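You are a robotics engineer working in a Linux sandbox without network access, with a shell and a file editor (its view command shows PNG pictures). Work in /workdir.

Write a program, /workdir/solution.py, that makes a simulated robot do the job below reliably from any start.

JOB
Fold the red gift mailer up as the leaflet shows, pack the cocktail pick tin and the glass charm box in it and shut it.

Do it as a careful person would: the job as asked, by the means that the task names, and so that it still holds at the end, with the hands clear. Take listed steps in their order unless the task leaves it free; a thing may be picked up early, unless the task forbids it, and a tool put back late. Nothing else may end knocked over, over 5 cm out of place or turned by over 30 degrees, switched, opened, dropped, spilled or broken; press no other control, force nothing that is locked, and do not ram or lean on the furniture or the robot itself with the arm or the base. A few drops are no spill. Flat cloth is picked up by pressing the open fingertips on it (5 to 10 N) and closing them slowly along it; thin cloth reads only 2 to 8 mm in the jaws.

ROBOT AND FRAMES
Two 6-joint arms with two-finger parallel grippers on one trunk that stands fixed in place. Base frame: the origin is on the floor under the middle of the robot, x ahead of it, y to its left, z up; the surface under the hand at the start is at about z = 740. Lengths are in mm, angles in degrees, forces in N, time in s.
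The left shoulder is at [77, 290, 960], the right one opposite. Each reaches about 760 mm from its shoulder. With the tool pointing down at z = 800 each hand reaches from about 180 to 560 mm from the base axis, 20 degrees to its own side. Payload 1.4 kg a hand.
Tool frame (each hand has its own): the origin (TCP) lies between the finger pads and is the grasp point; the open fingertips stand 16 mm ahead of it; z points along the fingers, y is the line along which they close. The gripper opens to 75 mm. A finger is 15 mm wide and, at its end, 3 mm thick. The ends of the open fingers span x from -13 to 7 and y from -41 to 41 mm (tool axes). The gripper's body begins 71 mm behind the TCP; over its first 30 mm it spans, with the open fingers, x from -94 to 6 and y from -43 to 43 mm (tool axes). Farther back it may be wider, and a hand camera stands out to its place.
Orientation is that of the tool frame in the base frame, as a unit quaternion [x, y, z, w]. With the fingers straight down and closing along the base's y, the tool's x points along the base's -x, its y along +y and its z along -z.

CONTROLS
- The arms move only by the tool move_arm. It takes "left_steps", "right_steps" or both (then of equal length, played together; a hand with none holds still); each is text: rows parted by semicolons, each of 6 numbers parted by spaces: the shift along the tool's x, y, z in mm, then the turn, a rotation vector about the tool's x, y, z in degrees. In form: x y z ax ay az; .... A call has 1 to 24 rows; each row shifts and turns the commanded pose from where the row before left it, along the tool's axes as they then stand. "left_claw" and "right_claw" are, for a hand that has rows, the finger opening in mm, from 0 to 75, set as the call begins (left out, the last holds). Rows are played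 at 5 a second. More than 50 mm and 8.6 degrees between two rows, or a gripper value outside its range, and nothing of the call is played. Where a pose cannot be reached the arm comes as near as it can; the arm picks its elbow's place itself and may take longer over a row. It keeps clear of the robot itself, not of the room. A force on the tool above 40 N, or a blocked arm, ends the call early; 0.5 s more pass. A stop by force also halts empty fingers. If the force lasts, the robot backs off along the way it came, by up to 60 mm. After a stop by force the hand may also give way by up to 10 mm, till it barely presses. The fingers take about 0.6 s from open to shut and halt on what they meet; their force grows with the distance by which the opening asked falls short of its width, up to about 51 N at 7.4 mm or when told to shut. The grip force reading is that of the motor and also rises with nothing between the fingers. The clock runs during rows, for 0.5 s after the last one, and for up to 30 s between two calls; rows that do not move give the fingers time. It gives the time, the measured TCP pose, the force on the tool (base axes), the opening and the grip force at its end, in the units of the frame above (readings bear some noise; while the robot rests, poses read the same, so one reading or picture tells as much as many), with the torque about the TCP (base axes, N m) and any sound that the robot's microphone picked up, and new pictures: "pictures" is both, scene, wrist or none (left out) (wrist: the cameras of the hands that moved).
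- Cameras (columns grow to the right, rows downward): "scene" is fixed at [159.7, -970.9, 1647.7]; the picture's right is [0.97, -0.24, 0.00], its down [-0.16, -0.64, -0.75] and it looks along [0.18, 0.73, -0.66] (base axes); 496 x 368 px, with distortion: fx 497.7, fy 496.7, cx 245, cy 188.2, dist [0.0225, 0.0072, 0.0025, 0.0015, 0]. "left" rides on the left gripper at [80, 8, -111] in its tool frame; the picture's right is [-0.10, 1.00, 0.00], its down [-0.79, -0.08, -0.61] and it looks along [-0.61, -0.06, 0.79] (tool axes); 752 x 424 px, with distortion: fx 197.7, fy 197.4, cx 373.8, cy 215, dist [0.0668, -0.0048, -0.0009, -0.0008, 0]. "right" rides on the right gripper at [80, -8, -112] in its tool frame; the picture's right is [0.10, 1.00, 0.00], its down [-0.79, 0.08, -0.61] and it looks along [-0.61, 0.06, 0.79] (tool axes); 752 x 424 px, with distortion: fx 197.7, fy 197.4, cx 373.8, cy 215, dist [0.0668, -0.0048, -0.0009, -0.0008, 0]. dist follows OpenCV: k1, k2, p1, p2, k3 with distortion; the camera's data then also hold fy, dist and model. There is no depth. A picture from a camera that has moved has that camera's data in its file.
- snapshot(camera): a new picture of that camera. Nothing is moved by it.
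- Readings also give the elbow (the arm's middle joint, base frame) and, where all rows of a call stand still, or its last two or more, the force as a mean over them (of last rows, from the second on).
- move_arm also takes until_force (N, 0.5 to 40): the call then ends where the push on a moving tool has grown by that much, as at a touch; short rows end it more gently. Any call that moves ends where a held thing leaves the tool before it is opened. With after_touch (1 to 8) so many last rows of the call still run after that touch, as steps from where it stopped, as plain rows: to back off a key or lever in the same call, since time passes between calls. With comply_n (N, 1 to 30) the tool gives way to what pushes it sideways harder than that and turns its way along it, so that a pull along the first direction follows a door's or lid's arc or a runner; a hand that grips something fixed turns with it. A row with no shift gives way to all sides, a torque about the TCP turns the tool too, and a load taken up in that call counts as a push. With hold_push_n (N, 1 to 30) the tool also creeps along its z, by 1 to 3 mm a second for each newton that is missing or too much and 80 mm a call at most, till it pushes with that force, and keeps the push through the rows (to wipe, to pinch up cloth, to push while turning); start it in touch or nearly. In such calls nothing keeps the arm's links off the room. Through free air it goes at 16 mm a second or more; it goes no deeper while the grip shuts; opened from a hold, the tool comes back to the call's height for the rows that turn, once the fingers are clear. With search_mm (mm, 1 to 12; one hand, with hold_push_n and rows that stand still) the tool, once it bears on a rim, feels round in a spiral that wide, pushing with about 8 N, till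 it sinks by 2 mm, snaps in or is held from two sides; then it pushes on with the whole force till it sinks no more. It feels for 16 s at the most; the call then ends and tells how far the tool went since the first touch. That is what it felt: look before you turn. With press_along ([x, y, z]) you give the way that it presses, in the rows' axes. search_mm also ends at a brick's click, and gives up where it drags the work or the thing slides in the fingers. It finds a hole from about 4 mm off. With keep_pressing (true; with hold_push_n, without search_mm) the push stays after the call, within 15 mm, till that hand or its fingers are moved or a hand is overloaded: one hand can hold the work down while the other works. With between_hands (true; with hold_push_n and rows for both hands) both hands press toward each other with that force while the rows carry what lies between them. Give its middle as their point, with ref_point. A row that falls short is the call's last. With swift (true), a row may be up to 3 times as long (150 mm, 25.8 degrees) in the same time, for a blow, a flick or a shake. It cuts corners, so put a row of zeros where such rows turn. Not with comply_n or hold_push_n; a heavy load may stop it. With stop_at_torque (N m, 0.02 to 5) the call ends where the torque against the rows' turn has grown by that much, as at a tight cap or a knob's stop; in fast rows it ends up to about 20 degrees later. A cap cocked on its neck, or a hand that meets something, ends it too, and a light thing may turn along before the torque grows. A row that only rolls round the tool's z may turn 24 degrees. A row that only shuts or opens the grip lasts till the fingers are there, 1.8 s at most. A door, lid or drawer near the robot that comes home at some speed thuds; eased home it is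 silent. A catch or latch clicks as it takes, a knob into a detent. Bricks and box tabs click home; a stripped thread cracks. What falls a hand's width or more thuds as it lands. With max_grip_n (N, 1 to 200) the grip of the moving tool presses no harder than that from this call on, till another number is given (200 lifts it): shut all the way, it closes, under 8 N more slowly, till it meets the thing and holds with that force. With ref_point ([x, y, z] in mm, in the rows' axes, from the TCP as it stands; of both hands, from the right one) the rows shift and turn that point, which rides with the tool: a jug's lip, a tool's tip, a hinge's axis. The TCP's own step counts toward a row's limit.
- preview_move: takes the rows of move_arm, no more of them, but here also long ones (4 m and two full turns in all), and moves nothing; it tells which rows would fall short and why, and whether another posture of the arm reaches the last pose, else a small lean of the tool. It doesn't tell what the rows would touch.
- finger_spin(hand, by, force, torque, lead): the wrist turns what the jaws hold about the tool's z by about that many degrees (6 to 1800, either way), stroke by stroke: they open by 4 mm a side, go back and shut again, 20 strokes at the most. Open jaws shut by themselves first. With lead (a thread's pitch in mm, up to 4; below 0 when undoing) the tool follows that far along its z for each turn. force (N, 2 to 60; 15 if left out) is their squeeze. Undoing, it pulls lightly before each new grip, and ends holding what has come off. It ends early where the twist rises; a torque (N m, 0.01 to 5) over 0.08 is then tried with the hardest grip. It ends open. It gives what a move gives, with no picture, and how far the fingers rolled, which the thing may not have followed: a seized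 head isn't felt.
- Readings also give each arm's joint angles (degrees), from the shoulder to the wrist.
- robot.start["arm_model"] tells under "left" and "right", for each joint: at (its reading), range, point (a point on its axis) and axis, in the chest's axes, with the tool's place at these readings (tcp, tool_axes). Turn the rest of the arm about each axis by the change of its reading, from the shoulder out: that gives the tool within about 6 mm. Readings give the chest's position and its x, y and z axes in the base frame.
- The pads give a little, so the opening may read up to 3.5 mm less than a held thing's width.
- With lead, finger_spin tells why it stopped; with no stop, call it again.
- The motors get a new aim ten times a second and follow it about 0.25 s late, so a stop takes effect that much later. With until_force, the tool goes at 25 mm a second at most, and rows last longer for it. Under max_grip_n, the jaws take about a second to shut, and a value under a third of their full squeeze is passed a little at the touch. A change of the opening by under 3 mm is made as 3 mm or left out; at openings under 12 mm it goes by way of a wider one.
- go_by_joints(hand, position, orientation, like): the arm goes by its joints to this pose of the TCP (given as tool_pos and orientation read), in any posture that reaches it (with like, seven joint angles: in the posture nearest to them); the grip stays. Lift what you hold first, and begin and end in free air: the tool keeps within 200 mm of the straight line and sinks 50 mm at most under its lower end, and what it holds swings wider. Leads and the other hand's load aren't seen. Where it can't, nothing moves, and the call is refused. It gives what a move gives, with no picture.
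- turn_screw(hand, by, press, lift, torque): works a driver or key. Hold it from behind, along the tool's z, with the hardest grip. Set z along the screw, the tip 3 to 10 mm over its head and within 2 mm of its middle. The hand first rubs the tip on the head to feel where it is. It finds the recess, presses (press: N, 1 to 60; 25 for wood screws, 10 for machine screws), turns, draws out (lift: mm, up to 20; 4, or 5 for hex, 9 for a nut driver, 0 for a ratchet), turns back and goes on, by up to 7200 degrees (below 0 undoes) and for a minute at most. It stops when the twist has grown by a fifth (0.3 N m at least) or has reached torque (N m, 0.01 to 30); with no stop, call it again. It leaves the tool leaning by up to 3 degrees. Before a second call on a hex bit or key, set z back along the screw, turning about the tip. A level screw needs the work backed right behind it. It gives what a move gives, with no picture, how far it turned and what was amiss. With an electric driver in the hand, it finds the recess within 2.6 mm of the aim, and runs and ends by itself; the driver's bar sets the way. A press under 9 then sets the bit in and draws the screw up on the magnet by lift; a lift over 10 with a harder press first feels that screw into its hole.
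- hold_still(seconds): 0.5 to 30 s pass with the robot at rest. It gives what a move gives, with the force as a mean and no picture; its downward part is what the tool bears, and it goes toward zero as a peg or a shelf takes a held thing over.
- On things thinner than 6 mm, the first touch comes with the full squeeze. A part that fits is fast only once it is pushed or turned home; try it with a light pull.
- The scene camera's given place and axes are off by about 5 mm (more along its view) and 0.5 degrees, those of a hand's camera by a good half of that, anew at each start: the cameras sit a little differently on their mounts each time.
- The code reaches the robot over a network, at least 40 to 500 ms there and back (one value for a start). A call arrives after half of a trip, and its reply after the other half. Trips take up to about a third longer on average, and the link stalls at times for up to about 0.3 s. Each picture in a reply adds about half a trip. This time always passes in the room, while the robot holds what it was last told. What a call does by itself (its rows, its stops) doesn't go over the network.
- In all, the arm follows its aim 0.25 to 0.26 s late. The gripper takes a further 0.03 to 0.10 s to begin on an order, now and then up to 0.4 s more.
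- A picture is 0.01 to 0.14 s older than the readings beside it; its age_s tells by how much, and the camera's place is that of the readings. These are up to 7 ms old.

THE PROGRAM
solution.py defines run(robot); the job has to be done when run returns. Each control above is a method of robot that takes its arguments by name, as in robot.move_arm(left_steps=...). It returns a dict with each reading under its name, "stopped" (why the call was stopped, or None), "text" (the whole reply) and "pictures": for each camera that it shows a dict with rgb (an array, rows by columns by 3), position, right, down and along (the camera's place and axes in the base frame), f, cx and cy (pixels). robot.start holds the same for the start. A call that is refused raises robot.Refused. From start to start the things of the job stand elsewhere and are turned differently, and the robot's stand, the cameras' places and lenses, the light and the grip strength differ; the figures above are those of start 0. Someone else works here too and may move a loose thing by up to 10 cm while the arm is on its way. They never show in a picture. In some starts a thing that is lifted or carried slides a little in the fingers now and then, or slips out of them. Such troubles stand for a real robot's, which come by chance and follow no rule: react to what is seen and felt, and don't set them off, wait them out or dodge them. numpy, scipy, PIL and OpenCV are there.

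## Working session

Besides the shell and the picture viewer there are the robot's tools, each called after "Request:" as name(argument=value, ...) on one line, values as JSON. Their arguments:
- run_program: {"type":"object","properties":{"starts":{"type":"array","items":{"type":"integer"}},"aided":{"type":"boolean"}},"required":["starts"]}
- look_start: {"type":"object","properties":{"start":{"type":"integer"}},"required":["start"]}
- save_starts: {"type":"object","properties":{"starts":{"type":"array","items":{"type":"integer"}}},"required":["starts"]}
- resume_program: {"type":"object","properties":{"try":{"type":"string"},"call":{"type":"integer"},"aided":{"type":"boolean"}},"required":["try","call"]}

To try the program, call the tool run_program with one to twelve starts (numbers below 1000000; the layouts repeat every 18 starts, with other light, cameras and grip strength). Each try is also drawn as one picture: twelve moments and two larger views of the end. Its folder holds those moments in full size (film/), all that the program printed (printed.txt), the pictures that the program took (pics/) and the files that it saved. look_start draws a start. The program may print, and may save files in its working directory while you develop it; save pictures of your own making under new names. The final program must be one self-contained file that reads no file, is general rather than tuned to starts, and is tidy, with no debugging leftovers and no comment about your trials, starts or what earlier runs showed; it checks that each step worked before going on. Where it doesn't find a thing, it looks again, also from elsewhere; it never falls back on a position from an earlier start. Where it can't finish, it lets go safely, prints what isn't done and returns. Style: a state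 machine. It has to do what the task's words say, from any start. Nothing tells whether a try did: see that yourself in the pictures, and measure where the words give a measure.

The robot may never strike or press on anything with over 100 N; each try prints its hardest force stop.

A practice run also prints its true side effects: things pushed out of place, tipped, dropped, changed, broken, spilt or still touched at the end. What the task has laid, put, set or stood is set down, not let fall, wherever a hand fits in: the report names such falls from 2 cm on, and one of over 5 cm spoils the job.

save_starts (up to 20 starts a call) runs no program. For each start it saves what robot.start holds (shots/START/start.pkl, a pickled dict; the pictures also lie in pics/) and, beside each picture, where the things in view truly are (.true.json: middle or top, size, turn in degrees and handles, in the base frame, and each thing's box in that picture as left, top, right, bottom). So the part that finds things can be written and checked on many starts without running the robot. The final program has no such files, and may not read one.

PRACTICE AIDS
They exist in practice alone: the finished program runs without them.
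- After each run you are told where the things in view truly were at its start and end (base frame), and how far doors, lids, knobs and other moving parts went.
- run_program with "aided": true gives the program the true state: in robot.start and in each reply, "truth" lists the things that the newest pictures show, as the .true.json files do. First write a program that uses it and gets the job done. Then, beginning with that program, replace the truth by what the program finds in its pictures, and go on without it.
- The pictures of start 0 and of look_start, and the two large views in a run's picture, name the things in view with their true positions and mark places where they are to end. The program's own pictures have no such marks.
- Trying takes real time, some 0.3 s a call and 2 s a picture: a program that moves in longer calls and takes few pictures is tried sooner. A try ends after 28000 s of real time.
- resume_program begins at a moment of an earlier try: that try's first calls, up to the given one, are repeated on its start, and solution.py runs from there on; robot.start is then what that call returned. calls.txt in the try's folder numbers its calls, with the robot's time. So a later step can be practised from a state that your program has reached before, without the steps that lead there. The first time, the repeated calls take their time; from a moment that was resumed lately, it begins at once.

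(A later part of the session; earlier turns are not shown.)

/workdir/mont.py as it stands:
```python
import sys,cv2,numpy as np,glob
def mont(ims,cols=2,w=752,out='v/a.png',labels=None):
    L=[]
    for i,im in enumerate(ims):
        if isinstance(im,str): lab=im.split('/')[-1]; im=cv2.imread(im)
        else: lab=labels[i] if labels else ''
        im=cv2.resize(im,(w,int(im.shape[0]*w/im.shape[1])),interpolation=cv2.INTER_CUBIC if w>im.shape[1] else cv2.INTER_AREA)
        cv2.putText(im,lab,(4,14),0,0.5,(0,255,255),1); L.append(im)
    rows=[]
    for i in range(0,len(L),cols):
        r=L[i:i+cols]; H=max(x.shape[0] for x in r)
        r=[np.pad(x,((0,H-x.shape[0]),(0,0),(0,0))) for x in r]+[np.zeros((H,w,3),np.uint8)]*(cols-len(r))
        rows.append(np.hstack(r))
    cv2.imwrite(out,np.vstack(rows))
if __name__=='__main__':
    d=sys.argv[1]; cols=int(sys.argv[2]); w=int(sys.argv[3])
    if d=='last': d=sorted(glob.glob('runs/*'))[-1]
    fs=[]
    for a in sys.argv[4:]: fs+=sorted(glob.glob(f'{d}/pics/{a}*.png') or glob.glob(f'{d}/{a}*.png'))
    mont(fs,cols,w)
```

```bash
cd /workdir; cat st_last.py
```

```text
KEY={'fw':'front wall','bw':'back wall','l':'lid','tf':'tuck flap'}
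for _k,_s in (('l','left'),('r','right')):
    for _a,_b in (('fe','front ear'),('be','back ear'),('ow','outer wall'),('wt','wall top'),('iw','inner wall'),('lw','lid wing')): KEY[_k+_a]=_s+' '+_b
def angs(b): return {k:b.T[n]['now'] for k,n in KEY.items() if n in b.T}
def allang(b): return ' '.join(f"{k}={b.T[n]['now']:.0f}{'' if b.T[n]['n']==b.n else '?'}" for k,n in KEY.items() if n in b.T and abs(b.T[n]['now'])>1)
def backwall2(b):
    h,g='right','left'; R=tool2(-45,0,-20); y=0; RH=blade(0,0,35,180); bw=now(b,'back wall')
    pt=lambda u,r,a,c=(62,-18):A(u,c[0]+r*cs(a)[0],c[1]+r*cs(a)[1])
    p0=pt(96,156,bw+3)
    b.go(left=b.P([-198,10,30],RH),right=[b.P([190,60,90],R),b.P(p0+[75,10,5],R),b.P(p0+[0,14,-6],R)],left_claw=50,right_claw=0)
    H=press(b,g,(-198,10),RH,N=20,op=50,z=6)
    f=fold(b,h,A(94,62,-18),(0,1,0),Z,156,np.arange(90,bw+9,-13)[::-1],R,lambda a:np.interp(a,[50,80],[2,0]),y,(g,H),f=.5,give=(.5,0))
    f=fold(b,h,A(94,60,0),(0,1,0),Z,136,(102,114,125),R,0,y,(g,H),f=f,give=(.5,0))
    for u,r in ((80,120),(65,100),(55,80)): f=fold(b,h,A(u,60,2),(0,1,0),Z,r,(125,),R,1,y,(g,H),f=f*1.15,give=(0,0))
    f=fold(b,h,A(55,58,4),(0,1,0),Z,76,(132,139),R,0,y,(g,H),f=f,tag='bw',give=(.5,0),cap=3)
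    b.go(right=b.P(A(55,3,56),R,A(0,-.64,-.77)*6),lin=5); b.call('hold_still',seconds=25); b.p('held',b.tip(h),allang(b))
    b.go(right=[b.P(A(55,14,66),R),b.P(A(70,45,85),R),b.P(A(80,85,85),R),b.P(A(170,85,130),R)],lin=20); lift(b,g); b.p('rest %.1f'%bwang(b),allang(b))
def earpt(sg,end,th,a,r,s=14,off=6):
    """end: +1 back, -1 front"""
    c,sn=cs(th); w=A(0,end*c,sn); n=A(0,-end*sn,c); ca,sa=cs(a); U=A(sg,0,0)
    return A(sg*90,end*56.5,1.25)+s*w+r*(U*ca+n*sa)-off*(n*ca-U*sa), n*ca-U*sa
def holder(b,g,uv,N=22):
    sg=1 if g=='right' else -1; RH=blade(90,11,30,90-90*sg)
    b.go(**{g:[b.P([sg*150,uv[1]-10,110],RH),b.P([uv[0]+sg*15,uv[1]-5,60],RH)],g+'_claw':0})
    return press(b,g,uv,RH,N=N,z=3)
def backear(b,sg,H,top=148):
    h,g=HAND[sg],HAND[-sg]; k='lr'[sg>0]+'be'; R=tool2(-45*sg,0,-90); th=80
    b.go(**{h:[b.P([sg*200,75,70],R),b.P(earpt(sg,1,th,-20,52,16)[0],R)],h+'_claw':0})
    b.settle(h,earpt(sg,1,th,-14,44)[0],R,n=1,tol=2)
    b.exp(**{k:64},skip=k); b.go(**{h:[b.P(earpt(sg,1,th,a,44)[0],R,1.5*earpt(sg,1,th,a,44)[1]) for a in (10,30,48,64)]},lin=8); b.p(b.n,'ear',b.ang(),b.mp())
    b.exp(**{k:30}); R2=lambda a:blade(90,np.interp(a,[30,110],[16,21]),np.interp(a,[30,110],[42,28]),90-90*sg)
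    b.go(**{h:[b.P([sg*150,42,18],R),b.P([sg*185,40,25],R),b.P([sg*185,40,25],R2(0)),b.P([sg*155,52,16],R2(0)),b.P([sg*137,51,16],R2(0))]},lin=20); b.p(b.n,'rest',b.ang(),b.mp())
    for a in (40,65,90,115,135,top):
        b.exp(**{k:a}); p,t=earpt(sg,1,th-6*(a>100),a,40,16); b.go(**{h:b.P(p,R2(a),1.5*t)},lin=8); b.p(b.n,'ear',a,b.tip(h)-p,b.ang(),b.mp())
    b.exp(**{k:85})
    b.go(**{h:[b.P(earpt(sg,1,th,a,42,18)[0],R2(a)) for a in (125,100,75)]+[b.P([sg*150,10,60],R2(75))]},lin=12); b.p(b.n,'rest',b.ang(),b.mp())
def frontear(b,sg,top=150,th=83,r=33,a0=30):
    h=HAND[sg]; k='lr'[sg>0]+'fe'
    R=lambda a:rv([90-th,0,0])@tool(0,0,-90-sg*(90-a)); p=lambda a,s=36:earpt(sg,-1,th,a,r,s,0)[0]
    b.exp(skip=k); b.go(**{h:[b.P([sg*165,-30,100],R(110)),b.P(p(5,75),R(a0))],h+'_claw':36}); b.settle(h,p(5,64),R(a0),n=1,tol=2)
    b.go(**{h:b.P(p(5),R(a0))},lin=8); b.p(b.n,'down',b.tip(h)-p(5),b.ang(),b.mp())
    b.exp(**{k:a0}); b.go(**{h:b.P(p(a0),R(a0)),h+'_claw':0},lin=4,still=2,max_grip_n=15); b.p(b.n,'shut',b.tip(h)-p(a0),b.ang(),b.mp(),b.last[h+'_opening'])
    for a in (60,90,120,top):
        b.exp(**{k:a}); b.go(**{h:[b.P(p(x),R(x)) for x in (a-20,a-10,a)]},lin=8); b.p(b.n,'ear',a,b.tip(h)-p(a),b.ang(),b.mp())
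    b.call('hold_still',seconds=4); b.exp(**{k:85})
    b.go(**{h:[b.P(p(x),R(x)) for x in np.linspace(top,88,7)]},lin=8); b.p(b.n,'back',b.ang(),b.mp())
    claw(b,h,24,max_grip_n=200); b.go(**{h:[b.P(p(88,75),R(88)),b.P([sg*165,-30,100],R(110))]},lin=12); b.p(b.n,'rest',b.ang(),b.mp())
def sidehold(b,g,u=135,N=18):
    sg=1 if g=='right' else -1; RH=blade(90,5,25,90-90*sg)
    b.go(**{g:[b.P([sg*(u+40),-5,100],RH),b.P([sg*(u+15),-5,40],RH)],g+'_claw':40})
    return press(b,g,(sg*u,-5),RH,N=N,z=4,op=40)
def uphold(b,sg):
    h=HAND[sg]; R=tool2(-45*sg,0,-90+70*sg); pt=lambda u,r,a:A(sg*u,60+r*cs(a)[0],r*cs(a)[1]); b.exp(skip='rlw llw l')
    b.go(**{h:[b.P([sg*200,0,110],R),b.P(pt(185,140,56),R),b.P(pt(102,136,56),R)],h+'_claw':0})
    b.exp(bw=90); b.go(**{h:[b.P(pt(102,136,a),R) for a in (70,82,93)]},lin=10); b.p('up',b.ang(),b.mp())
    b.exp(bw=85); b.go(**{h:[b.P(pt(102,136,78),R),b.P(pt(190,136,76),R)]},lin=20); b.p('rest',b.ang(),b.mp())
def basehold(b,g,u=28,N=22):
    sg=1 if g=='right' else -1; RH=blade(90+90*sg,10,24,270); b.exp(skip='base')
    b.go(**{g:[b.P([sg*170,-30,120],RH),b.P([sg*(u+15),-25,100],RH)],g+'_claw':0})
    return press(b,g,(sg*u,-2),RH,N=N,z=3.5)
def side1(b,sg,H):
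    h,g=HAND[sg],HAND[-sg]; k='lr'[sg>0]; az=90+90*sg; R=lambda un:blade(az,un,20,270); U=A(sg,0,0); C=A(sg*93.3,0,1.25); op=56
    b.exp(skip=f'{k}iw {k}wt {k}ow'); b.go(**{h:b.P([sg*215,0,60],R(8))})
    y,E=engage(b,h,(sg*223,0),az,R(8),F=6,op=op,tag='eng'); r=np.linalg.norm(E-C)
    b.exp(**{k+'ow':50}); a,dr=flick(b,h,C,U,Z,r,(8,18,30,42,52),lambda a:R(8+a*.3),lambda a:np.interp(a,[20,50],[6,2.5]),lambda a:1.5,y); b.p('flick',a,dr,b.ang(),b.mp())
    return y,R,C,U
def wallpt(u,th,s): return A(u,-56.5-s*cs(th)[0],1.25+s*cs(th)[1])
def pinchwall(b,g,u=52,th=84):
    sg=1 if g=='right' else -1; R=blade(90,90-th,24,90-90*sg); b.exp(skip='fw')
    b.go(**{g:[b.P([sg*150,-55,120],R),b.P(wallpt(sg*(u+22),th,100),R)],g+'_claw':36}); b.settle(g,wallpt(sg*(u+12),th,72),R,n=1,tol=2)
    b.go(**{g:b.P(wallpt(sg*u,th,36),R)},lin=9); claw(b,g,0,n=5,max_grip_n=30); b.p('pinch',b.tip(g),b.last[g+'_opening'],b.ang(),b.mp())
def snd(b): return [l for l in b.last['text'].split('\n') if l.startswith('heard')]
def fa(b,sg):
    s='right' if sg>0 else 'left'; a=[now(b,k) for k in ('back wall',s+' outer wall',s+' wall top',s+' inner wall')]; o,t,i=a[1:]; P=A(93.3,1.25)+63*A(*cs(o))+6.8*A(*cs(o+t))+63.4*A(*cs(o+t+i))
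    return ' '.join('%.1f'%x for x in a)+' tab (%.1f %.1f)'%tuple(P)
def roll(b,sg):
    h,g=HAND[sg],HAND[-sg]; k='lr'[sg>0]; az=90+90*sg; U=A(sg,0,0); R=lambda un,le=24:blade(az,un,le,270); b.Fi[h]=np.zeros(3)
    def pr(t): b.p(b.n,t,b.tip(h),b.last[h+'_opening'],b.last[h+'_finger_force'],fa(b,sg),b.mp())
    for ps,r,un,op,f in ((110,39,30,66,2),(130,38,28,66,2),(150,38,25,66,2),(170,38,22,66,2),(190,39,19,62,2),(205,42,16,54,2),(220,46,13,46,2),(235,51,9,38,2),(250,55,5,29,2)):
        c,s=cs(ps); n=s*U-c*Z; p=A(sg*np.interp(ps,[90,200],[92,87.5]),0,66)+r*(c*U+s*Z)+3*n; Ra=R(un); y=-yo(Ra,az,op); b.exp(**{k+'wt':min(90,ps-90),k+'iw':max(0,ps-180)})
        tr(b,{h:W(p,Ra,A(0,0,-f*n[2]) if ps>180 else -f*n,y)},keep=True,cap=4,gain=.6,lin=6,still=1,**{h+'_claw':op}); pr('roll %d'%ps)
    b.go(**{h:b.P([sg*89,0,13],R(2)),h+'_claw':0},lin=3,still=6,max_grip_n=200); pr('lock')
    claw(b,h,0,n=4,max_grip_n=3); pr('eased')
    for F in (6,10,14,18):
        b.go(**{h:b.P(b.tip(h),R(0),-F*Z)},still=2); pr('push %d'%F)
        if b.tip(h)[2]<8 or snd(b): break
    b.go(**{h:b.P(b.tip(h),R(0))})
    claw(b,h,30,max_grip_n=200); b.go(**{h:[b.P([sg*90,-20,80],R(0)),b.P([sg*150,-30,110],R(0))]},lin=12); b.snap(h); b.p('rest',b.ang(),b.mp())
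def letwall(b,g):
    sg=1 if g=='right' else -1; R=b.M[1].T@b.aim[g][1]; p=b.tip(g); b.go(**{g:b.P(p,R)}); claw(b,g,24,max_grip_n=200)
    b.go(**{g:[b.P(p+[sg*15,0,45],R),b.P([sg*150,-55,120],R)]},lin=15)
def lidback(b,sg):
    h=HAND[sg]; R=tool2(-45*sg,0,-90+70*sg); b.exp(skip='rlw llw l')
    b.go(**{h:[b.P([sg*200,0,130],R),b.P([sg*120,25,125],R)],h+'_claw':0})
    b.go(**{h:b.P([sg*120,72,125],R)},lin=10); b.p('back',b.ang(),b.mp())
    b.go(**{h:[b.P([sg*120,35,125],R),b.P([sg*200,0,130],R)]},lin=20); b.p('rest',b.ang(),b.mp())
def side(b,sg,back=True):
    h,g=HAND[sg],HAND[-sg]; k='lr'[sg>0]; az=90+90*sg; U=A(sg,0,0); C=A(sg*93.3,0,1.25); R=lambda un,le:blade(az,un,le,270); RG=lambda un:blade(90,un,24,90+90*sg)
    pinchwall(b,g,th=88); p0=b.tip(g)
    if back: b.go(**{g:b.P(p0,RG(0),-8*Z)}); lidback(b,sg); b.go(**{g:b.P(p0,RG(0))})
    b.exp(skip=f'{k}iw {k}wt {k}ow fw'); b.go(**{h:[b.P([sg*215,-20,110],R(30,10)),b.P([sg*245,-25,30],R(45,10))],h+'_claw':0})
    b.go(**{g:b.P(p0+[0,9,38],RG(-4))},lin=8); b.p('lifted',b.tip(g),b.ang(),b.mp())
    b.settle(h,A(sg*240,-25,10),R(45,10),n=1,tol=2); b.go(**{h:b.P([sg*210,-25,8],R(45,10))},lin=8); b.p('under',b.tip(h),b.ang(),b.mp())
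    pg=A(p0[0],-56.5,p0[2])
    b.go(**{g:b.P(pg,RG(0),-3*Z),h:b.P([sg*207,-22,16],R(45,10))},lin=6); p=b.tip(g); b.go(**{g:b.P([pg[0],pg[1],p[2]],RG(0),-16*Z)}); b.p('down',b.tip(g),b.ang(),b.mp())
    b.snap('scene'); b.truth_pose()
    for a,op in ((15,0),(30,0),(50,20),(70,44),(90,66)):
        b.exp(**{k+'ow':a}); c,s=cs(a); Ra=R(np.interp(a,[30,90],[45,30]),np.interp(a,[30,80],[10,24]))
        b.go(**{h:b.P(C+np.interp(a,[15,90],[114,104])*(c*U+s*Z)+3*(s*U-c*Z)+A(0,np.interp(a,[0,50],[-22,0]),0),Ra,1.2*(c*Z-s*U),-yo(Ra,az,op)),h+'_claw':op},lin=12); b.p(b.n,'ow',a,b.ang(),b.mp())
def toppress(b,sg):
    h=HAND[sg]; R=blade(90,12,5,90-90*sg); b.exp(skip='lwt rwt liw riw low row')
    b.go(**{h:b.P([sg*95,-8,95],R),h+'_claw':0}); b.settle(h,A(sg*87,-8,76),R,n=1)
    b.go(**{h:b.P([sg*87,-8,66],R,-3*Z)},lin=5)
    for F in (8,14,22):
        b.go(**{h:b.P(b.tip(h),R,-F*Z)},still=2); b.p(b.n,'top',F,b.tip(h),fa(b,sg),b.mp())
        if snd(b): break
    lift(b,h,dz=40)
def pack(b,h,name,wid,z,v=-4):
    sg=1 if h=='right' else -1; t=b.T[name]; c=b.M[1].T@(np.array(t['centre'])-b.M[0]); a=t['yaw']-yaw_of(b); a0=-90+45*sg; a=a0+(a-a0+90)%180-90
    R=tool(0,0,a); R1=blade(90,12,0,90-90*sg); at=lambda z:A(c[0],c[1],z)
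    b.go(**{h:[b.P([sg*190,-30,120],R1),b.P(at(90),R)],h+'_claw':75}); b.settle(h,at(30),R,n=1); b.settle(h,at(5),R,n=1,lin=10)
    claw(b,h,0,n=6,max_grip_n=12); z0=b.tip(h)[2]; b.p('grip',b.tip(h)-at(0),b.last[h+'_opening'],b.last[h+'_finger_force'])
    b.go(**{h:[b.P(at(100),R),b.P([sg*150,-10,100],R1),b.P([0,v-16,100],R1),b.P([0,v-8,60],R1)]},lin=25); b.p('over',b.tip(h),b.force(h),b.last[h+'_ft_force'])
    b.settle(h,A(0,v,z+z0+12),R1,n=1,lin=15); b.go(**{h:b.P([0,v,z+z0+wid*.1],R1,-2*Z)},lin=4,still=2); b.p('set',b.tip(h),b.T[name]['centre'],b.ang(),b.mp())
    b.go(**{h:b.P(b.tip(h),R1)}); claw(b,h,wid+8,max_grip_n=200)
    b.go(**{h:[b.P([0,v-16,100],R1),b.P([sg*160,-20,120],R1)]},lin=20); b.p('out',b.T[name]['centre'],b.T[name]['yaw'],b.ang(),b.mp())
def lidpt(l,s,u=0,off=0):
    c,sn=cs(l); return A(u,57,64.25)+s*A(0,-sn,c)+off*A(0,c,sn)
def wingpose(sg,a,l,r=34,s=64,lam=42,back=0):
    Q=rv([l,0,0])@rv([0,0,-sg*a]); c,sn=cs(lam); R=Q@frame([-sg*sn,0,-c],[sg*c,0,-sn])
    return lidpt(l,s,sg*82.3)+Q@A(sg*r,0,0)-back*R[:,2],R
def flappt(l,tf,r,u=0,off=0):
    c,s=cs(l+tf); return lidpt(l,109.5,u)+r*A(0,-s,c)+off*A(0,c,s), A(0,c,s)
def lidn(l): return A(0,*cs(l))
def crackflap(b,top=52,end=2):
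    h='right'; R=lambda tf:blade(90,tf,45,0); p=lambda tf,r=26:flappt(0,tf,r,40+r-26)[0]; b.exp(skip='tf')
    b.go(right=[b.P([170,20,200],R(5)),b.P(p(0,75),R(5))],right_claw=44); b.settle(h,p(0,26),R(0),n=1,tol=2,lin=15)
    claw(b,h,0,n=6,max_grip_n=25); b.p('shut',b.tip(h)-p(0),b.ang(),b.mp())
    for way in (np.linspace(10,top,5),np.linspace(top-10,end,4)):
        b.exp(tf=way[-1]); b.go(right=[b.P(p(x),R(x),A(0,1.2*(x>15)*(way[0]<20),-5)) for x in way],lin=8); b.p('crack',b.tip(h)-p(way[-1]),b.ang(),b.mp())
    b.go(right=b.P(p(end),R(end))); claw(b,h,44,max_grip_n=200); b.go(right=[b.P(p(end+5,70),R(end)),b.P([190,30,220],R(5))],lin=20); b.p('rest',b.ang(),b.mp())
def wings(b,top=89,L=44):
    def both(f): return {HAND[s]:f(s) for s in (1,-1)}
    def pr(t): b.p(b.n,t,*[b.M[1].T@(b.M[0]+b.M[1]@b.tip(h)-b.aim[h][0]) for h in SIDES],b.ang(),b.mp(),snd(b))
    wp=lambda s,a,l,back=0:wingpose(s,a,l,38,70,36-l/8,back)
    b.exp(skip='llw rlw')
    b.go(**both(lambda s:[b.P([s*230,-10,180],wp(s,0,0)[1]),b.P(*wp(s,0,0,50))]),left_claw=36,right_claw=36)
    b.go(**both(lambda s:b.P(*wp(s,0,0))),lin=10); pr('on')
    b.go(**both(lambda s:b.P(*wp(s,0,0))),left_claw=0,right_claw=0,still=6,max_grip_n=25); pr('shut %s %s'%(b.last['left_opening'],b.last['right_opening']))
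    b.exp(llw=top,rlw=top); b.go(**both(lambda s:[b.P(*wp(s,x,0),-3*Z) for x in np.linspace(10,top,9)]),lin=8); pr('wing')
    b.exp(l=L); b.go(**both(lambda s:[b.P(*wp(s,top,x),-5*Z) for x in np.linspace(5,L,9)]),lin=8); pr('lid')
    pose=lambda s,back,du=0:b.P(wp(s,top,L,back)[0]+[s*du,0,du/3],wp(s,top,L)[1])
    b.go(right=pose(1,0)); claw(b,'right',20,max_grip_n=200); pr('let')
    R=blade(90,15,22,0); p=flappt(L,3,24,12,2)[0]; b.exp(skip='llw rlw l tf'); RH=blade(90,-8,30,180)
    b.go(right=[pose(1,28),pose(1,28,30),b.P([150,-20,110],blade(90,55,10,-20)),b.P([140,-30,190],blade(90,20,20,0)),b.P(p+[50,0,40],R)],lin=25)
    b.go(right=[b.P(p+[0,0,25],R),b.P(p+[0,0,2],R)],right_claw=0,lin=12); pr('on top')
    b.go(left=pose(-1,0)); claw(b,'left',20,max_grip_n=200); pr('let')
    b.go(left=[pose(-1,26),pose(-1,26,30),b.P([-150,-15,110],blade(90,55,10,200)),b.P([-170,50,130],RH)],lin=25); pr('away')
    b.exp(l=76); b.go(right=[b.P(flappt(l,14,24,12,3)[0],R,-1.5*Z) for l in (46,52,58,64,70,76)],lin=8); pr('push')
    b.exp(l=50,tf=15); b.go(right=[b.P(flappt(l,12,26,12,3)[0],R) for l in (66,56,46)]+[b.P([20,-110,170],R)],lin=12); pr('rest')
    b.dump('s0'); b.p('calls',b.n)
def flap(b,L=50):
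    RL=blade(90,-7,48,180); RR=lambda tf:blade(90,np.interp(tf,[35,96],[-2,14]),np.interp(tf,[35,96],[42,36]),0); V=A(0,1,0); b.exp(skip='tf l bw'); H=A(0,57,64); B=A(6,66,48)
    def pr(t): b.p(b.n,t,b.tip('left'),b.tip('right'),b.Fi['left'],b.Fi['right'],b.ang(),b.mp(),snd(b))
    ed=lambda tf,dv=0:flappt(min(L,L+(50-L)*(tf-20)/60) if tf<80 else 50,tf,54,-8)[0]+A(0,-8+dv,-16)
    b.go(left=[b.P([-40,80,90],RL),b.P(B+8*V,RL)],right=b.P(ed(20,-14),RR(15)),left_claw=0,lin=20)
    b.go(left=b.P(B,RL),right=b.P(ed(20),RR(15)),lin=4,still=1); pr('near')
    for tf,F in ((32,3),(46,5),(60,5),(76,4),(94,3.5)):
        f=F*unit(H-flappt(L,tf,54)[0])
        b.exp(tf=tf); tr(b,dict(left=W(B,RL,-f[1]*V),right=W(ed(tf,max(0,tf-35)*.1),RR(tf),f)),keep=True,cap=3,gain=.6,lin=5); pr('squeeze %d'%tf)
    b.Fi={h:np.zeros(3) for h in SIDES}; b.exp(tf=48,l=45); L=45
    b.go(left=b.P(B,RL),right=[b.P(ed(80),RR(80)),b.P(ed(60),RR(70)),b.P(ed(45,-15),RR(70))],lin=10); pr('rest')
    op=46; R=blade(90,27,30,0); y=yo(R,90,op); y*=(op/2)/abs(y); b.exp(skip='')
    b.go(right=[b.P([0,-112,150],RR(70)),b.P([5,-95,175],R)],lin=20)
    b.go(right=[b.P([5,-70,172],R,y=y),b.P(flappt(L,48,30,4,10)[0],R,y=y)],lin=15,right_claw=op); pr('over'); b.dump('s0'); b.p('calls',b.n); b.exp(skip='tf l bw')
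    for l,tf,r,F in ((L,62,30,2),(L,80,30,3.5),(L+2,97,30,4.5),(52,113,30,4.5),(57,113,30,4.5),(62,112,30,4.5),(68,108,28,4.5)):
        p,n=flappt(l,tf,r,4,1.5); b.exp(l=l,tf=tf); f=F*unit(H+A(4,0,0)-p)-(l>55)*2.5*Z
        tr(b,dict(left=W(B,RL,-f[1]*V*.8),right=W(p,R,f,y)),keep=True,cap=4,gain=.6,lin=5); pr('tuck %d %d %s rear %.1f'%(l,tf,b.tip('right',y)-p,(b.tip('right',-y)-H)@lidn(l)))
    b.Fi={h:np.zeros(3) for h in SIDES}; b.exp(l=70,tf=98); RP=blade(90,10,25,0); p=b.tip('right',-y); y2=-np.sign(y)*38
    b.go(right=b.P(p,R,-2*Z,y2),left=b.P(B,RL),right_claw=75,lin=6,still=2); pr('off')
    b.go(left=[b.P([0,78,80],RL),b.P([-120,60,130],RL)],lin=20)
    for l in (74,82,89):
        b.exp(l=l,tf=min(180-l,96)); b.go(right=b.P(lidpt(l,74,4,3),RP,-5*Z,y2),lin=6); pr('down %s'%b.tip('right',y2))
    if 62<b.tip('right',y2)[2]<74:
        for F in (10,18): b.go(right=b.P(b.tip('right'),RP,-F*Z),still=2); pr('press')
    lift(b,'right',dz=70); pr('free'); b.call('hold_still',seconds=10); pr('free')
```

```bash
cd /workdir; for f in e16 e23 e24 e26 e30 e38 e39 e41 e42; do echo "#### $f"; cat $f.py; done; echo "### 031"; sed -n '/^@guard/,$p' runs/031_start10/solution.py; cat o.sh oo.sh lastpics.py
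```

```text
#### e16
@guard
def run(b):
    b.load('/workdir/runs/031_start10/s1.pkl'); b.snap('scene')
    sg=-1; h,g=HAND[sg],HAND[-sg]; az=270-19*sg; R=blade(az,10,20,90-109*sg); d=A(*cs(az),0); y=yo(R,az,60)
    b.go(**{h:[b.P([sg*125,215,120],R,y=y),b.P([sg*108,232,40],R,y=y),b.P([sg*106,228,9],R,y=y)]}); b.show('behind',y=y)
    f=fold(b,h,A(sg*104,56.5,-10),(0,1,0),Z,156,(8,14,20,26,32,40,48,56,64,72,80),R,1.5,y,f=1.5,tag='bw',give=(.5,0))
    b.snap(h)
    f=fold(b,h,A(sg*104,56.5,-10),(0,1,0),Z,156,(72,64,56,48,40,30),R,0,y,f=f,tag='bw',give=(.5,0))
#### e23
def go23(b):
    b.go(left=b.P([-170,-20,60],blade(0,0,22,180)),right=b.P([170,-20,110],blade(0,0,22,0)),pictures='scene')
    drag(b,392,0,-90)
    RL=blade(90,33,15,180); h='right'; op=60; u=42; R=blade(90,30,15,0)
    b.go(left=[b.P([-120,-20,130],RL),b.P([-40,40,165],RL)],right=[b.P([130,-100,100],R),b.P([u,-125,130],R)],left_claw=0,right_claw=op,pictures='both')
    b.dump('s0'); b.p('calls',b.n,allang(b))
    for v,z in ((62,163),(80,156),(100,146),(122,132)):
        b.exp(bw=90-np.degrees(np.arctan2(v-56,z)))
        b.go(left=b.P([-40,v,z],RL),lin=6); b.show('rock',['left'])
    b.snap('right'); b.snap('scene'); b.show('rock',['left'])
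@guard
def run(b):
    b.load('/workdir/runs/033_start10/s0.pkl'); b.snap('scene')
    backwall2(b); go23(b)
#### e24
def go24(b):
    RL=blade(90,33,15,180); h='right'; u=42; R=blade(90,30,15,0); a=A(0,.5,-.866); n=A(0,.866,.5)
    b.exp(bw=50,skip='l tf fw')
    b.go(left=[b.P([-40,v,z],RL) for v,z in ((62,163),(100,146),(122,130),(143,104))],lin=7); b.show('rock',['left'])
    be=b.T['red gift mailer']['tilt']; c,s=cs(be); T=A(u,56.5-(113+36)*c,(113+36)*s+1)+20*a
    b.go(right=b.P(T-55*a,R)); b.settle(h,T,R,n=1,lin=12); b.show('straddle',[h])
    claw(b,h,26); b.show('near',[h])
    b.exp(bw=80); b.go(left=[b.P([-45,100,150],RL),b.P([-70,55,170],RL),b.P([-150,10,170],RL)],lin=12); b.show('let',[h])
    claw(b,h,0,max_grip_n=30,n=6); b.show('pinch',[h]); b.p(b.last['right_opening'],b.last['right_finger_force']); b.snap('right')
    for un,F in ((20,3),(8,6),(-3,9)):
        R=blade(90,un,15,0); d=A(0,*cs(un-90)); z={20:14,8:4,-3:0}[un]
        b.go(right=b.P(A(u,-56.5,z)-20*d,R,-F*Z),lin=5,ang=4); b.show('down',[h])
    b.snap('right'); b.snap('scene')
@guard
def run(b):
    b.load('/workdir/runs/043_start10/s0.pkl'); b.snap('scene'); go24(b)
#### e26
def go26(b,uh=(-30,32),u=36,lh=28,lr=27,uH=4):
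    h='right'; RH=blade(90,uH,lh,180); op=44
    b.exp(skip='base'); p=b.tip(h)
    for un,F in ((15,5),(32,2)):
        R=blade(90,un,15,0); d=A(0,*cs(un-90)); b.exp(fw=90-un,skip='fw base')
        b.go(right=b.P(A(p[0],-56.5,0)-18*d,R,-F*Z),lin=5,ang=4)
    claw(b,h,op,max_grip_n=200); b.exp(fw=50)
    y=yo(R,90,op); R=blade(90,28,lr,0); C=A(u,-56.5,2); b.truth_pose()
    b.go(right=b.P(C+50*A(0,*cs(150)),R,y=y),lin=6,ang=5); b.exp(skip='base')
    b.go(left=[b.P([-110,20,110],RH),b.P([*uh,40],RH)],left_claw=0)
    H=press(b,'left',uh,RH,N=22,z=3); b.show('hold',['left'])
    f=2
    for a in (60,80,100,115,128,138):
        H.F=A(0,-.3*f*cs(a)[1],-22)
        b.exp(fw=a); f=fold(b,h,C,(0,-1,0),Z,50,(a,),R,1.5,y,('left',H),f=f,tag='fw',give=(.5,0),cap=8)
    b.exp(fw=143)
    for F in (9,):
        b.go(right=b.P(C+50*A(0,*cs(40)),R,A(0,.6,-.8)*F,y),lin=5); b.p('press',b.tip(h,y),allang(b),b.mp())
        for i in range(3): b.call('hold_still',seconds=8); b.p('held',b.tip(h,y),allang(b),b.mp())
    b.exp(fw=80)
    b.go(right=[b.P(C+52*A(0,*cs(a)),R,y=y) for a in (55,80,105,118)],lin=10); b.p('rest',allang(b),b.mp())
    b.go(right=b.P([u+30,-110,100],R,y=y)); lift(b,'left'); b.go(left=b.P([-100,10,100],RH),pictures='both'); b.p('rest',allang(b),b.mp())
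@guard
def run(b):
    b.load('/workdir/runs/045_start10/s1.pkl'); b.snap('scene'); b.truth_pose(); go26(b); b.p('calls',b.n)
#### e30
def go30(b):
    for sg in (1,-1):
        H=sidehold(b,HAND[-sg],160); frontear(b,sg); lift(b,HAND[-sg],dz=90)
        b.p(allang(b),b.mp()); b.snap('scene'); b.truth_pose()
@guard
def run(b):
    b.load('/workdir/runs/050_start10/s1.pkl'); b.snap('scene'); b.truth_pose()
    R=tool2(-45,0,-20); b.go(right=b.P([200,100,110],R)); lift(b,'left',dz=60)
    for sg in (1,-1):
        H=holder(b,HAND[-sg],(-sg*40,6)); backear(b,sg,H); lift(b,HAND[-sg],dz=90)
        b.go(**{HAND[-sg]:b.P([-sg*190,0,110],blade(90,8,30,90+90*sg))},pictures='scene'); b.p(allang(b),b.mp()); b.truth_pose()
    b.dump('s0'); b.p('calls',b.n); go30(b); b.p('calls',b.n)
#### e38
def go38(b):
    letwall(b,'left'); b.snap('scene'); b.truth_pose(); side(b,-1); roll(b,-1); letwall(b,'right'); b.snap('scene'); b.p(allang(b),b.mp())
@guard
def run(b):
    b.load('/workdir/runs/063_start10/s1.pkl'); b.snap('scene'); b.truth_pose()
    go38(b); b.p('calls',b.n)
#### e39
def go39(b):
    b.go(right=b.P([290,-40,140],tool(0,0,-45))); toppress(b,-1); b.snap('scene'); b.truth_pose()
    pack(b,'left','cocktail pick tin',42,2.5,12); b.go(left=b.P([-290,-40,140],tool(0,0,-135))); b.snap('scene'); pack(b,'right','glass charm box',52,20.5,8); b.snap('right'); b.snap('scene'); b.p(allang(b),b.mp())
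@guard
def run(b):
    b.load('/workdir/runs/065_start10/s1.pkl'); b.snap('scene'); b.truth_pose()
    go39(b); b.p('calls',b.n)
#### e41
def go41(b):
    crackflap(b); b.snap('scene'); b.truth_pose(); wings(b); b.snap('scene'); b.truth_pose(); flap(b,now(b,'lid')); b.snap('right'); b.snap('scene'); b.p(allang(b),b.mp())
@guard
def run(b):
    b.load('/workdir/runs/067_start10/s1.pkl'); b.snap('scene'); b.truth_pose()
    go41(b); b.p('calls',b.n)
#### e42
def go42(b):
    flap(b,50); b.snap('right'); b.snap('scene'); b.p(allang(b),b.mp())
@guard
def run(b):
    b.load('/workdir/runs/074_start10/s0.pkl'); b.snap('scene'); b.truth_pose()
    go42(b); b.p('calls',b.n)
### 031
@guard
def run(b):
    b.load('/workdir/runs/026_start10/s0.pkl'); b.snap('scene')
    sg=-1; h,g=HAND[sg],HAND[-sg]; az=270-19*sg; R=blade(az,10,20,90-109*sg); RH=blade(90,0,35,90+90*sg); d=A(*cs(az),0)
    b.go(**{g:b.P([sg*10,-5,30],RH),h:[b.P([sg*115,0,70],R),b.P([sg*100,222,40],R)],g+'_claw':50,h+'_claw':60})
    H=press(b,g,(sg*10,-5),RH,N=28,op=50,z=6); b.show('hold')
    y,E=engage(b,h,(sg*100,213),az,R,F=6,tag='bw'); r=156.5
    F=lambda a:np.interp(a,[35,60],[6,3]); C=E-A(0,r,0)
    b.p(flick(b,h,C,(0,1,0),Z,r,np.arange(5,56,5),R,F,lambda a:np.interp(a,[0,25],[1.5,3]),y,side=lambda a:F(a)*A(d[0],0,0)),b.ang(),b.mp())
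    for i in range(4): b.call('hold_still',seconds=2); b.p(b.tip(h,y),b.ang(),b.mp())
    b.go(**{h:b.P(b.tip(h,y)+A(0,20,10),R,y=y)}); b.show('off')
    b.go(**{h:b.P(b.tip(h,y)+A(sg*60,0,20),R,y=y)}); b.show('off')
d=$(ls -d runs/* | sort | tail -1); echo $d; cut -c1-${1:-250} $d/out.txt
sh o.sh 400 | sed -E 's/ ?(lbe|lfe|liw|low|lwt|rbe|rfe|riw|row|rwt)=[0-9]+\??//g'
import sys,glob
from mont import mont
d=sorted(glob.glob('runs/*'))[-1]; f=sorted(glob.glob(f'{d}/pics/*.png'))[-int(sys.argv[1]):]
mont(f,int(sys.argv[2]) if len(sys.argv)>2 else 2,int(sys.argv[3]) if len(sys.argv)>3 else 640)
```

```bash
cd /workdir; for f in dry.py plan.py model.py t12.py t22.py mont.py; do echo "#### $f"; cat $f; done
```

```text
#### dry.py
"""Dry run of stage code: perfect tracking, prints clearances per call."""
import sys
exec(open('plan.py').read())
LAB=['B']*18+['C']*12+['F']*(2*len(FV))+['W']*7
class Dry(Bot):
    def __init__(s,X=392,Y=0,yaw=-90,**card):
        s.M=(A(X,Y,740),rv([0,0,yaw])); s.card=dict(card); s.arm=ARM; s.n=0; s.op={h:0 for h in SIDES}; s.cur={}; s.Fi={h:np.zeros(3) for h in SIDES}; s.skip=(); s.T={}; s.aim={}; s.lim=12; s.last=__import__('collections').defaultdict(float,text='',stopped=None)
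        for h in SIDES: s.aim[h]=(PARK[h][0],DOWN,np.zeros(3))
    def place(s,h,u,R,op=0): s.aim[h]=s.P(u,R); s.op[h]=op
    def p(s,*a): pass
    def show(s,*a,**k): pass
    def snap(s,c): pass
    def dump(s,n): pass
    def mp(s): return ''
    def ang(s): return ''
    def truth_pose(s): pass
    def call(s,*a,**k): return s.last
    def true(s,h,r=None): p,R,_=s.aim[h]; return p-R@TIP,R
    def q(s,h,r=None): p,R=s.true(h); return ARM[h].ik(p,R,ARM[h].at)[0]
    def force(s,h): return np.zeros(3)
    def exp(s,skip=None,**k):
        s.card.update(k)
        if skip is not None: s.skip=skip.split()
    def settle(s,h,u,R,n=2,tol=1,y=0,**kw): s.go(**{h:s.P(u,R,y=y)},**kw)
    def hand(s,h,p,R,F):
        o,Q=s.M; return Hand(h,Q.T@(p-o),Q.T@R,s.op[h],0,Q.T@F,X=o[0],Y=o[1],yaw=yaw_of(s))
    def go(s,left=None,right=None,lin=35,ang=7.5,**kw):
        tr={}
        for h,w in (('left',left),('right',right)):
            s.op[h]=kw.get(h+'_claw',s.op[h]); tr[h]=[s.aim[h]]
            for x in ([] if w is None else w if isinstance(w,list) else [w]):
                p,R,F=tr[h][-1]; p1,R1=x[:2]; F1=x[2] if len(x)>2 else np.zeros(3); r=lg(R.T@R1)
                k=max(1,int(np.ceil(max(np.linalg.norm(p1-p)/lin,np.linalg.norm(r)/ang,np.linalg.norm(F1-F)/2.5)-.05)))
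                tr[h]+=[(p+(p1-p)*i/k,R@rv(r*i/k),F+(F1-F)*i/k) for i in range(1,k+1)]
            s.aim[h]=tr[h][-1]
        bad={}; n=max(map(len,tr.values())); s.n+=1; H={}
        def put(k,v,lim,i):
            if v<lim and v<bad.get(k,(99,))[0]: bad[k]=(v,i)
        for i in range(n):
            for h in SIDES:
                if i<len(tr[h]):
                    H[h]=x=s.hand(h,*tr[h][i])
                    if len(tr[h])==1: continue
                    put(h[0]+'J%d'%x.j,x.jm,14,i); put(h[0]+':plate',x.plate,22,i); put(h[0]+':table',x.table,6,i)
                    cv,r=x.cv,x.rv
                    for part in 'FBCW':
                        m=np.array([l==part for l in LAB]); x.cv,x.rv=cv[m],r[m]
                        for k,v in x.card(s.card,skip=20).items():
                            if not (k in s.skip and part=='F'): put(f'{h[0]}{part}:{k}',v,s.lim if part!='F' else 3,i)
                    x.cv,x.rv=cv,r
            put('apart',apart(H['left'],H['right']),20,i)
        f=sys._getframe(1); w=[]
        while f and len(w)<3:
            if f.f_code.co_name not in ('<module>','settle','tr','track'): w.append(f'{f.f_code.co_name}:{f.f_lineno}')
            f=f.f_back
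        if bad: print(s.n,'<'.join(w),' '.join(f'{k}={v:.0f}@{i}/{n-1}' for k,(v,i) in bad.items()))
        return s.last
exec(compile(open('st.py').read(),'st','exec'))
def now(b,k): return b.card.get({v:x for x,v in KEY.items()}[k],0)
def allang(b): return ''
def bwang(b): return b.card['bw']
def claw(b,h,op,n=3,**kw): b.op[h]=op
#### plan.py
exec(open('lib1.py').read()); exec(open('model.py').read())
_st=pickle.load(open('shots/10/start.pkl','rb')); ARM={h:Arm(_st['arm_model'][h],A(0,0,960)) for h in SIDES}
CX=np.load('colx.npy')
def seg(a,b,n): a,b=np.array(a,float),np.array(b,float); return [a+(b-a)*t for t in np.linspace(0,1,n)]
def parts(x):
    F=seg([x[0],1.5,14,2.5],[x[1],x[2],-58,4],7)+seg([-6,1.5,14,2.5],[x[3],x[4],-30,4],4)+seg([x[3],x[4],-30,4],[x[5],x[2],x[6],5],5)[1:]+seg([x[1],x[2],-58,4],[x[5],x[2],x[6],5],5)[1:-1]
    T=[]
    for yy in (-x[7],0,x[7]): T+=seg([x[8],yy,x[9],x[10]],[x[11],yy,x[9],x[10]],4)
    T+=seg([-44,0,-110,x[12]],[-44,0,-150,x[12]],3)+seg([10,0,x[13],x[14]],[60,0,x[15],x[14]],3)
    for yy in (-x[16],x[16]): T+=[[x[17],yy+8,x[18],x[19]],[x[20],yy+8,x[21],x[19]]]
    return np.array(F),np.array(T)
FC,TC=parts(CX)
# visual shape, for clearance to the card and the table
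FV=np.array(seg([3,1.5,13,2],[3,23,-58,3],9)+seg([-5,1.5,13,2],[-40,13,-28,3],6)+seg([-40,13,-28,3],[-90,23,-56,3],6)[1:]+seg([3,23,-58,3],[-90,23,-58,3],6)[1:-1]+seg([3,2,0,2],[3,2,-58,2],7)+seg([-15,2,0,2],[-42,2,-30,2],4)[1:]+seg([-42,2,-30,2],[-90,2,-58,2],5)[1:])
TV=np.array([p for yy in (-35,0,35) for p in seg([-86,yy,-80,9],[-2,yy,-80,9],5)]+seg([-44,0,-110,31],[-44,0,-150,31],3)+seg([10,0,-105,9],[60,0,-122,9],4)+[[x,y+8,z,11] for y in(-11,11) for x,z in ((72,-120),(90,-108),(85,-134),(100,-124))])
class Hand:
    def __init__(s,h,u,R,op=0,y=0,F=(0,0,0),X=385,yaw=-90,Y=0):
        Q=rv([0,0,yaw]); o=A(X,Y,740); a=ARM[h]; Rw=Q@R; tip=o+Q@(np.array(u,float)-R[:,1]*y); s.h=h
        q,s.e=a.ik(tip-Rw@TIP,Rw,a.at); t,Rr,P,Ax=a.fk(q,True); qc=q+np.degrees(np.cross(Ax,tip-P)@(Q@np.array(F,float))/1000/KP)-a.sag(q)
        s.q=qc; s.jm=a.margin(qc).min() if s.e<.5 else -50; s.j=a.margin(qc).argmin()+1; sg=1 if h=='left' else -1
        def sph(q,Fp,Tp):
            p,R,P,Ax=a.fk(q,True); L=CX[22:30]; loc=np.vstack([Tp[:,:3]*[1,sg,1]]+[(Fp[:,:3]+[0,op/2,0])*[1,k,1] for k in (1,-1)])
            w=p+R@A(-44,0,-166.4); d=unit(P[4]-w); ex=[w,w+d*L[5],(w+d*L[5]+P[3])/2,P[3]]+[P[3]+(P[2]-P[3])*t for t in (.15,.3,.5)]
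            return np.vstack([loc@R.T+p,ex]),np.r_[Tp[:,3],Fp[:,3],Fp[:,3],L[0],L[1],L[2],L[4]+2,L[3],L[3],L[3]]
        s.c,s.r=sph(qc,FC,TC); c,s.rv=sph(q,FV,TV); s.cv=(c-o)@Q; s.u=np.array(u,float)
        dx=s.c[:,0]-CX[30]; dz=np.maximum(CX[31]-s.c[:,2],s.c[:,2]-875)
        s.plate=(np.hypot(np.maximum(dx,0),np.maximum(dz,0))+np.minimum(np.maximum(dx,dz),0)-s.r).min()
        far=np.linalg.norm(s.cv-s.u,axis=1)>30; s.table=(s.cv[:,2]-s.rv)[far].min()
    def card(s,ang,skip=14):
        T=placed(ang); far=np.linalg.norm(s.cv-s.u,axis=1)>skip; c,r=s.cv[far],s.rv[far]; out={}
        for k,(R,t) in T.items():
            l=(c-t)@R; o=np.array(PANELS[k][3],float); a=o; e=np.roll(o,-1,0)-o; w=l[:,None,:2]-a
            tt=np.clip((w*e).sum(2)/(e*e).sum(1),0,1); d=np.linalg.norm(w-tt[...,None]*e,axis=2).min(1)
            cr=((w[...,1]>0)!=(w[...,1]-e[:,1]>0))&(w[...,0]<e[:,0]*w[...,1]/np.where(e[:,1]==0,1e-9,e[:,1])); d[cr.sum(1)%2==1]=0
            out[k]=(np.hypot(d,l[:,2]-1.25)-1.25-r).min()
        return out
    def txt(s,ang=None,n=3):
        o=f'{s.h[0]} J{s.j}:{s.jm:.0f} plate {s.plate:.0f} tab {s.table:.0f}'
        if ang is not None: o+=' '+' '.join(f'{k}:{v:.0f}' for k,v in sorted(s.card(ang).items(),key=lambda x:x[1])[:n])
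        return o
def apart(a,b): return (np.linalg.norm(a.c[:,None]-b.c[None],axis=2)-a.r[:,None]-b.r).min()
def both(a,b,ang=None): print(f'apart {apart(a,b):.0f} |',a.txt(ang),'|',b.txt(ang))
def tool2(tu,tv,xaz):
    """Fingers aim tu degrees toward +u and tv toward +v."""
    z=unit([np.tan(np.radians(tu)),np.tan(np.radians(tv)),-1]); return tool(np.degrees(np.arctan2(z[1],z[0])),np.degrees(np.arccos(-z[2])),xaz)
def blade(az,under,lean,xaz): return tool(az,under,xaz)@rv([0,-lean,0])
def yo(R,az,op): return -(op/2+1)*np.sign(R[:,1]@A(*cs(az),0))
def lead(h,u,R,F,X=385):
    a=Hand(h,u,R,0,0,F,X=X); b=Hand(h,u,R,0,0,(0,0,0),X=X); dq=(a.q-b.q)*(1+FLEX*KP*np.pi/180)
    p,Q=ARM[h].fk(b.q+dq); p0,Q0=ARM[h].fk(b.q); return '%.0f/%.0f'%(np.linalg.norm(p-p0),np.linalg.norm(lg(Q.T@Q0)))
#### model.py
# panels: name -> (parent, hinge point, hinge axis, outline) in the flat blank's frame
def _panels():
    P={'base':(None,None,None,[(-93.3,-56.5),(93.3,-56.5),(93.3,56.5),(-93.3,56.5)]),
       'fw':('base',(0,-56.5),(-1,0),[(-90,-56.5),(-90,-119.5),(-10,-119.5),(-8.7,-114.5),(-5,-110.8),(0,-109.5),(5,-110.8),(8.7,-114.5),(10,-119.5),(90,-119.5),(90,-56.5)]),
       'bw':('base',(0,56.5),(1,0),[(-90,56.5),(90,56.5),(90,119.5),(-90,119.5)]),
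       'l':('bw',(0,119.5),(1,0),[(-82.3,119.5),(82.3,119.5),(82.3,229),(-82.3,229)]),
       'tf':('l',(0,229),(1,0),[(-77,229),(77,229),(77,262),(74,273),(66,280),(55,283),(-55,283),(-66,280),(-74,273),(-77,262)])}
    ear=[(90,59),(141,59),(141,101),(116,115),(90,117)]
    for k,s in (('l',-1),('r',1)):
        m=lambda pts,t=1: [(s*u,t*v) for u,v in pts][::s*t]
        P[k+'fe']=('fw',(s*90,0),(0,-s),m(ear,-1)); P[k+'be']=('bw',(s*90,0),(0,-s),m(ear))
        P[k+'ow']=('base',(s*93.3,0),(0,-s),m([(93.3,-56.5),(156.3,-56.5),(156.3,56.5),(93.3,56.5)]))
        P[k+'wt']=(k+'ow',(s*156.3,0),(0,-s),m([(156.3,-53),(163.1,-53),(163.1,53),(156.3,53)]))
        P[k+'iw']=(k+'wt',(s*163.1,0),(0,-s),m([(163.1,-52.5),(223,-50),(223,50),(163.1,52.5)]))
        P[k+'lw']=('l',(s*82.3,0),(0,-s),m([(82.3,119.5),(100,125.5),(118,141),(134.5,166),(134.5,201),(82.3,219)]))
    return P
PANELS=_panels()
def placed(ang):
    T={}
    for k,(par,p,ax,_) in PANELS.items():
        if par is None: T[k]=(np.eye(3),np.zeros(3)); continue
        R,t=T[par]; Q=rv(A(*ax,0)*ang.get(k,0)); c=A(*p,1.25); T[k]=(R@Q,t+R@(c-Q@c))
    return T
def outline(T,k,z=1.25):
    R,t=T[k]; o=np.array(PANELS[k][3],float); return np.c_[o,np.full(len(o),z)]@R.T+t
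#### t12.py
exec(open('dry.py').read()); exec(compile(open('e42.py').read(),'e','exec'))
def fa(*b): return ''
def snd(b): return []
b=Dry(411,11,fw=90,bw=90,lfe=90,rfe=90,lbe=90,rbe=90,low=90,row=90,lwt=90,rwt=90,liw=90,riw=90,l=50,tf=19,llw=88,rlw=88); b.place('left',[-170,50,130],blade(90,-8,30,180),0); b.place('right',[20,-110,170],blade(90,15,22,0),0)
b.p=lambda *a: print(*a) if 'tuck' in str(a) else None
go42(b)
#### t22.py
import pickle,time,json
for f in ('a_math','b_card','c_vision','d_rig'): exec(compile(open(f'src/{f}.py').read(),f,'exec'))
np.set_printoptions(precision=1,suppress=True,linewidth=200)
class DEV:
    sighted=staticmethod(lambda r,s,v,sh: print(f'   {NAME[s][0]} {sh:.2f}',v.eye-given_camera(r.reply['pictures'][NAME[s]])[1],rotvec(v.axes@given_camera(r.reply['pictures'][NAME[s]])[0].T),end='')); log=staticmethod(lambda *a:None)
lay=pickle.load(open('lay.pkl','rb'))
for i in range(18):
    class R: start=pickle.load(open(f'shots/{i}/start.pkl','rb'))
    t=time.time(); m=Mailer(); rig=Rig(R,m); vs=rig.views(); sc=vs['scene']; sh=search(m,list(vs.values()),'red',300,range(-180,180,8),6,300); p0=m.place.copy()
    sc.doubt=np.repeat((6,.5),3); f,_=refine(m,[sc],reaches=(10,6,4,3),place_doubt=50)
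    o=''
    for it,T in ((Item('tin','green',(115,42,18)),lay[i][3]),(Item('box','blue',(85,52,20)),lay[i][4])):
        ok=find_item(it,list(vs.values()),600); e=it.place-T; e[2]=(e[2]+90)%180-90; o+=f' {ok:d}{e}'
    print(i,f'{sh:.2f} {f:.2f}',m.place-lay[i][:3],o,f'{time.time()-t:.1f}s',end=''); rig.sight(LEFT); rig.sight(RIGHT); print()
#### mont.py
import sys,cv2,numpy as np,glob
def mont(ims,cols=2,w=752,out='v/a.png',labels=None):
    L=[]
    for i,im in enumerate(ims):
        if isinstance(im,str): lab=im.split('/')[-1]; im=cv2.imread(im)
        else: lab=labels[i] if labels else ''
        im=cv2.resize(im,(w,int(im.shape[0]*w/im.shape[1])),interpolation=cv2.INTER_CUBIC if w>im.shape[1] else cv2.INTER_AREA)
        cv2.putText(im,lab,(4,14),0,0.5,(0,255,255),1); L.append(im)
    rows=[]
    for i in range(0,len(L),cols):
        r=L[i:i+cols]; H=max(x.shape[0] for x in r)
        r=[np.pad(x,((0,H-x.shape[0]),(0,0),(0,0))) for x in r]+[np.zeros((H,w,3),np.uint8)]*(cols-len(r))
        rows.append(np.hstack(r))
    cv2.imwrite(out,np.vstack(rows))
if __name__=='__main__':
    d=sys.argv[1]; cols=int(sys.argv[2]); w=int(sys.argv[3])
    if d=='last': d=sorted(glob.glob('runs/*'))[-1]
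    fs=[]
    for a in sys.argv[4:]: fs+=sorted(glob.glob(f'{d}/pics/{a}*.png') or glob.glob(f'{d}/{a}*.png'))
    mont(fs,cols,w)
```

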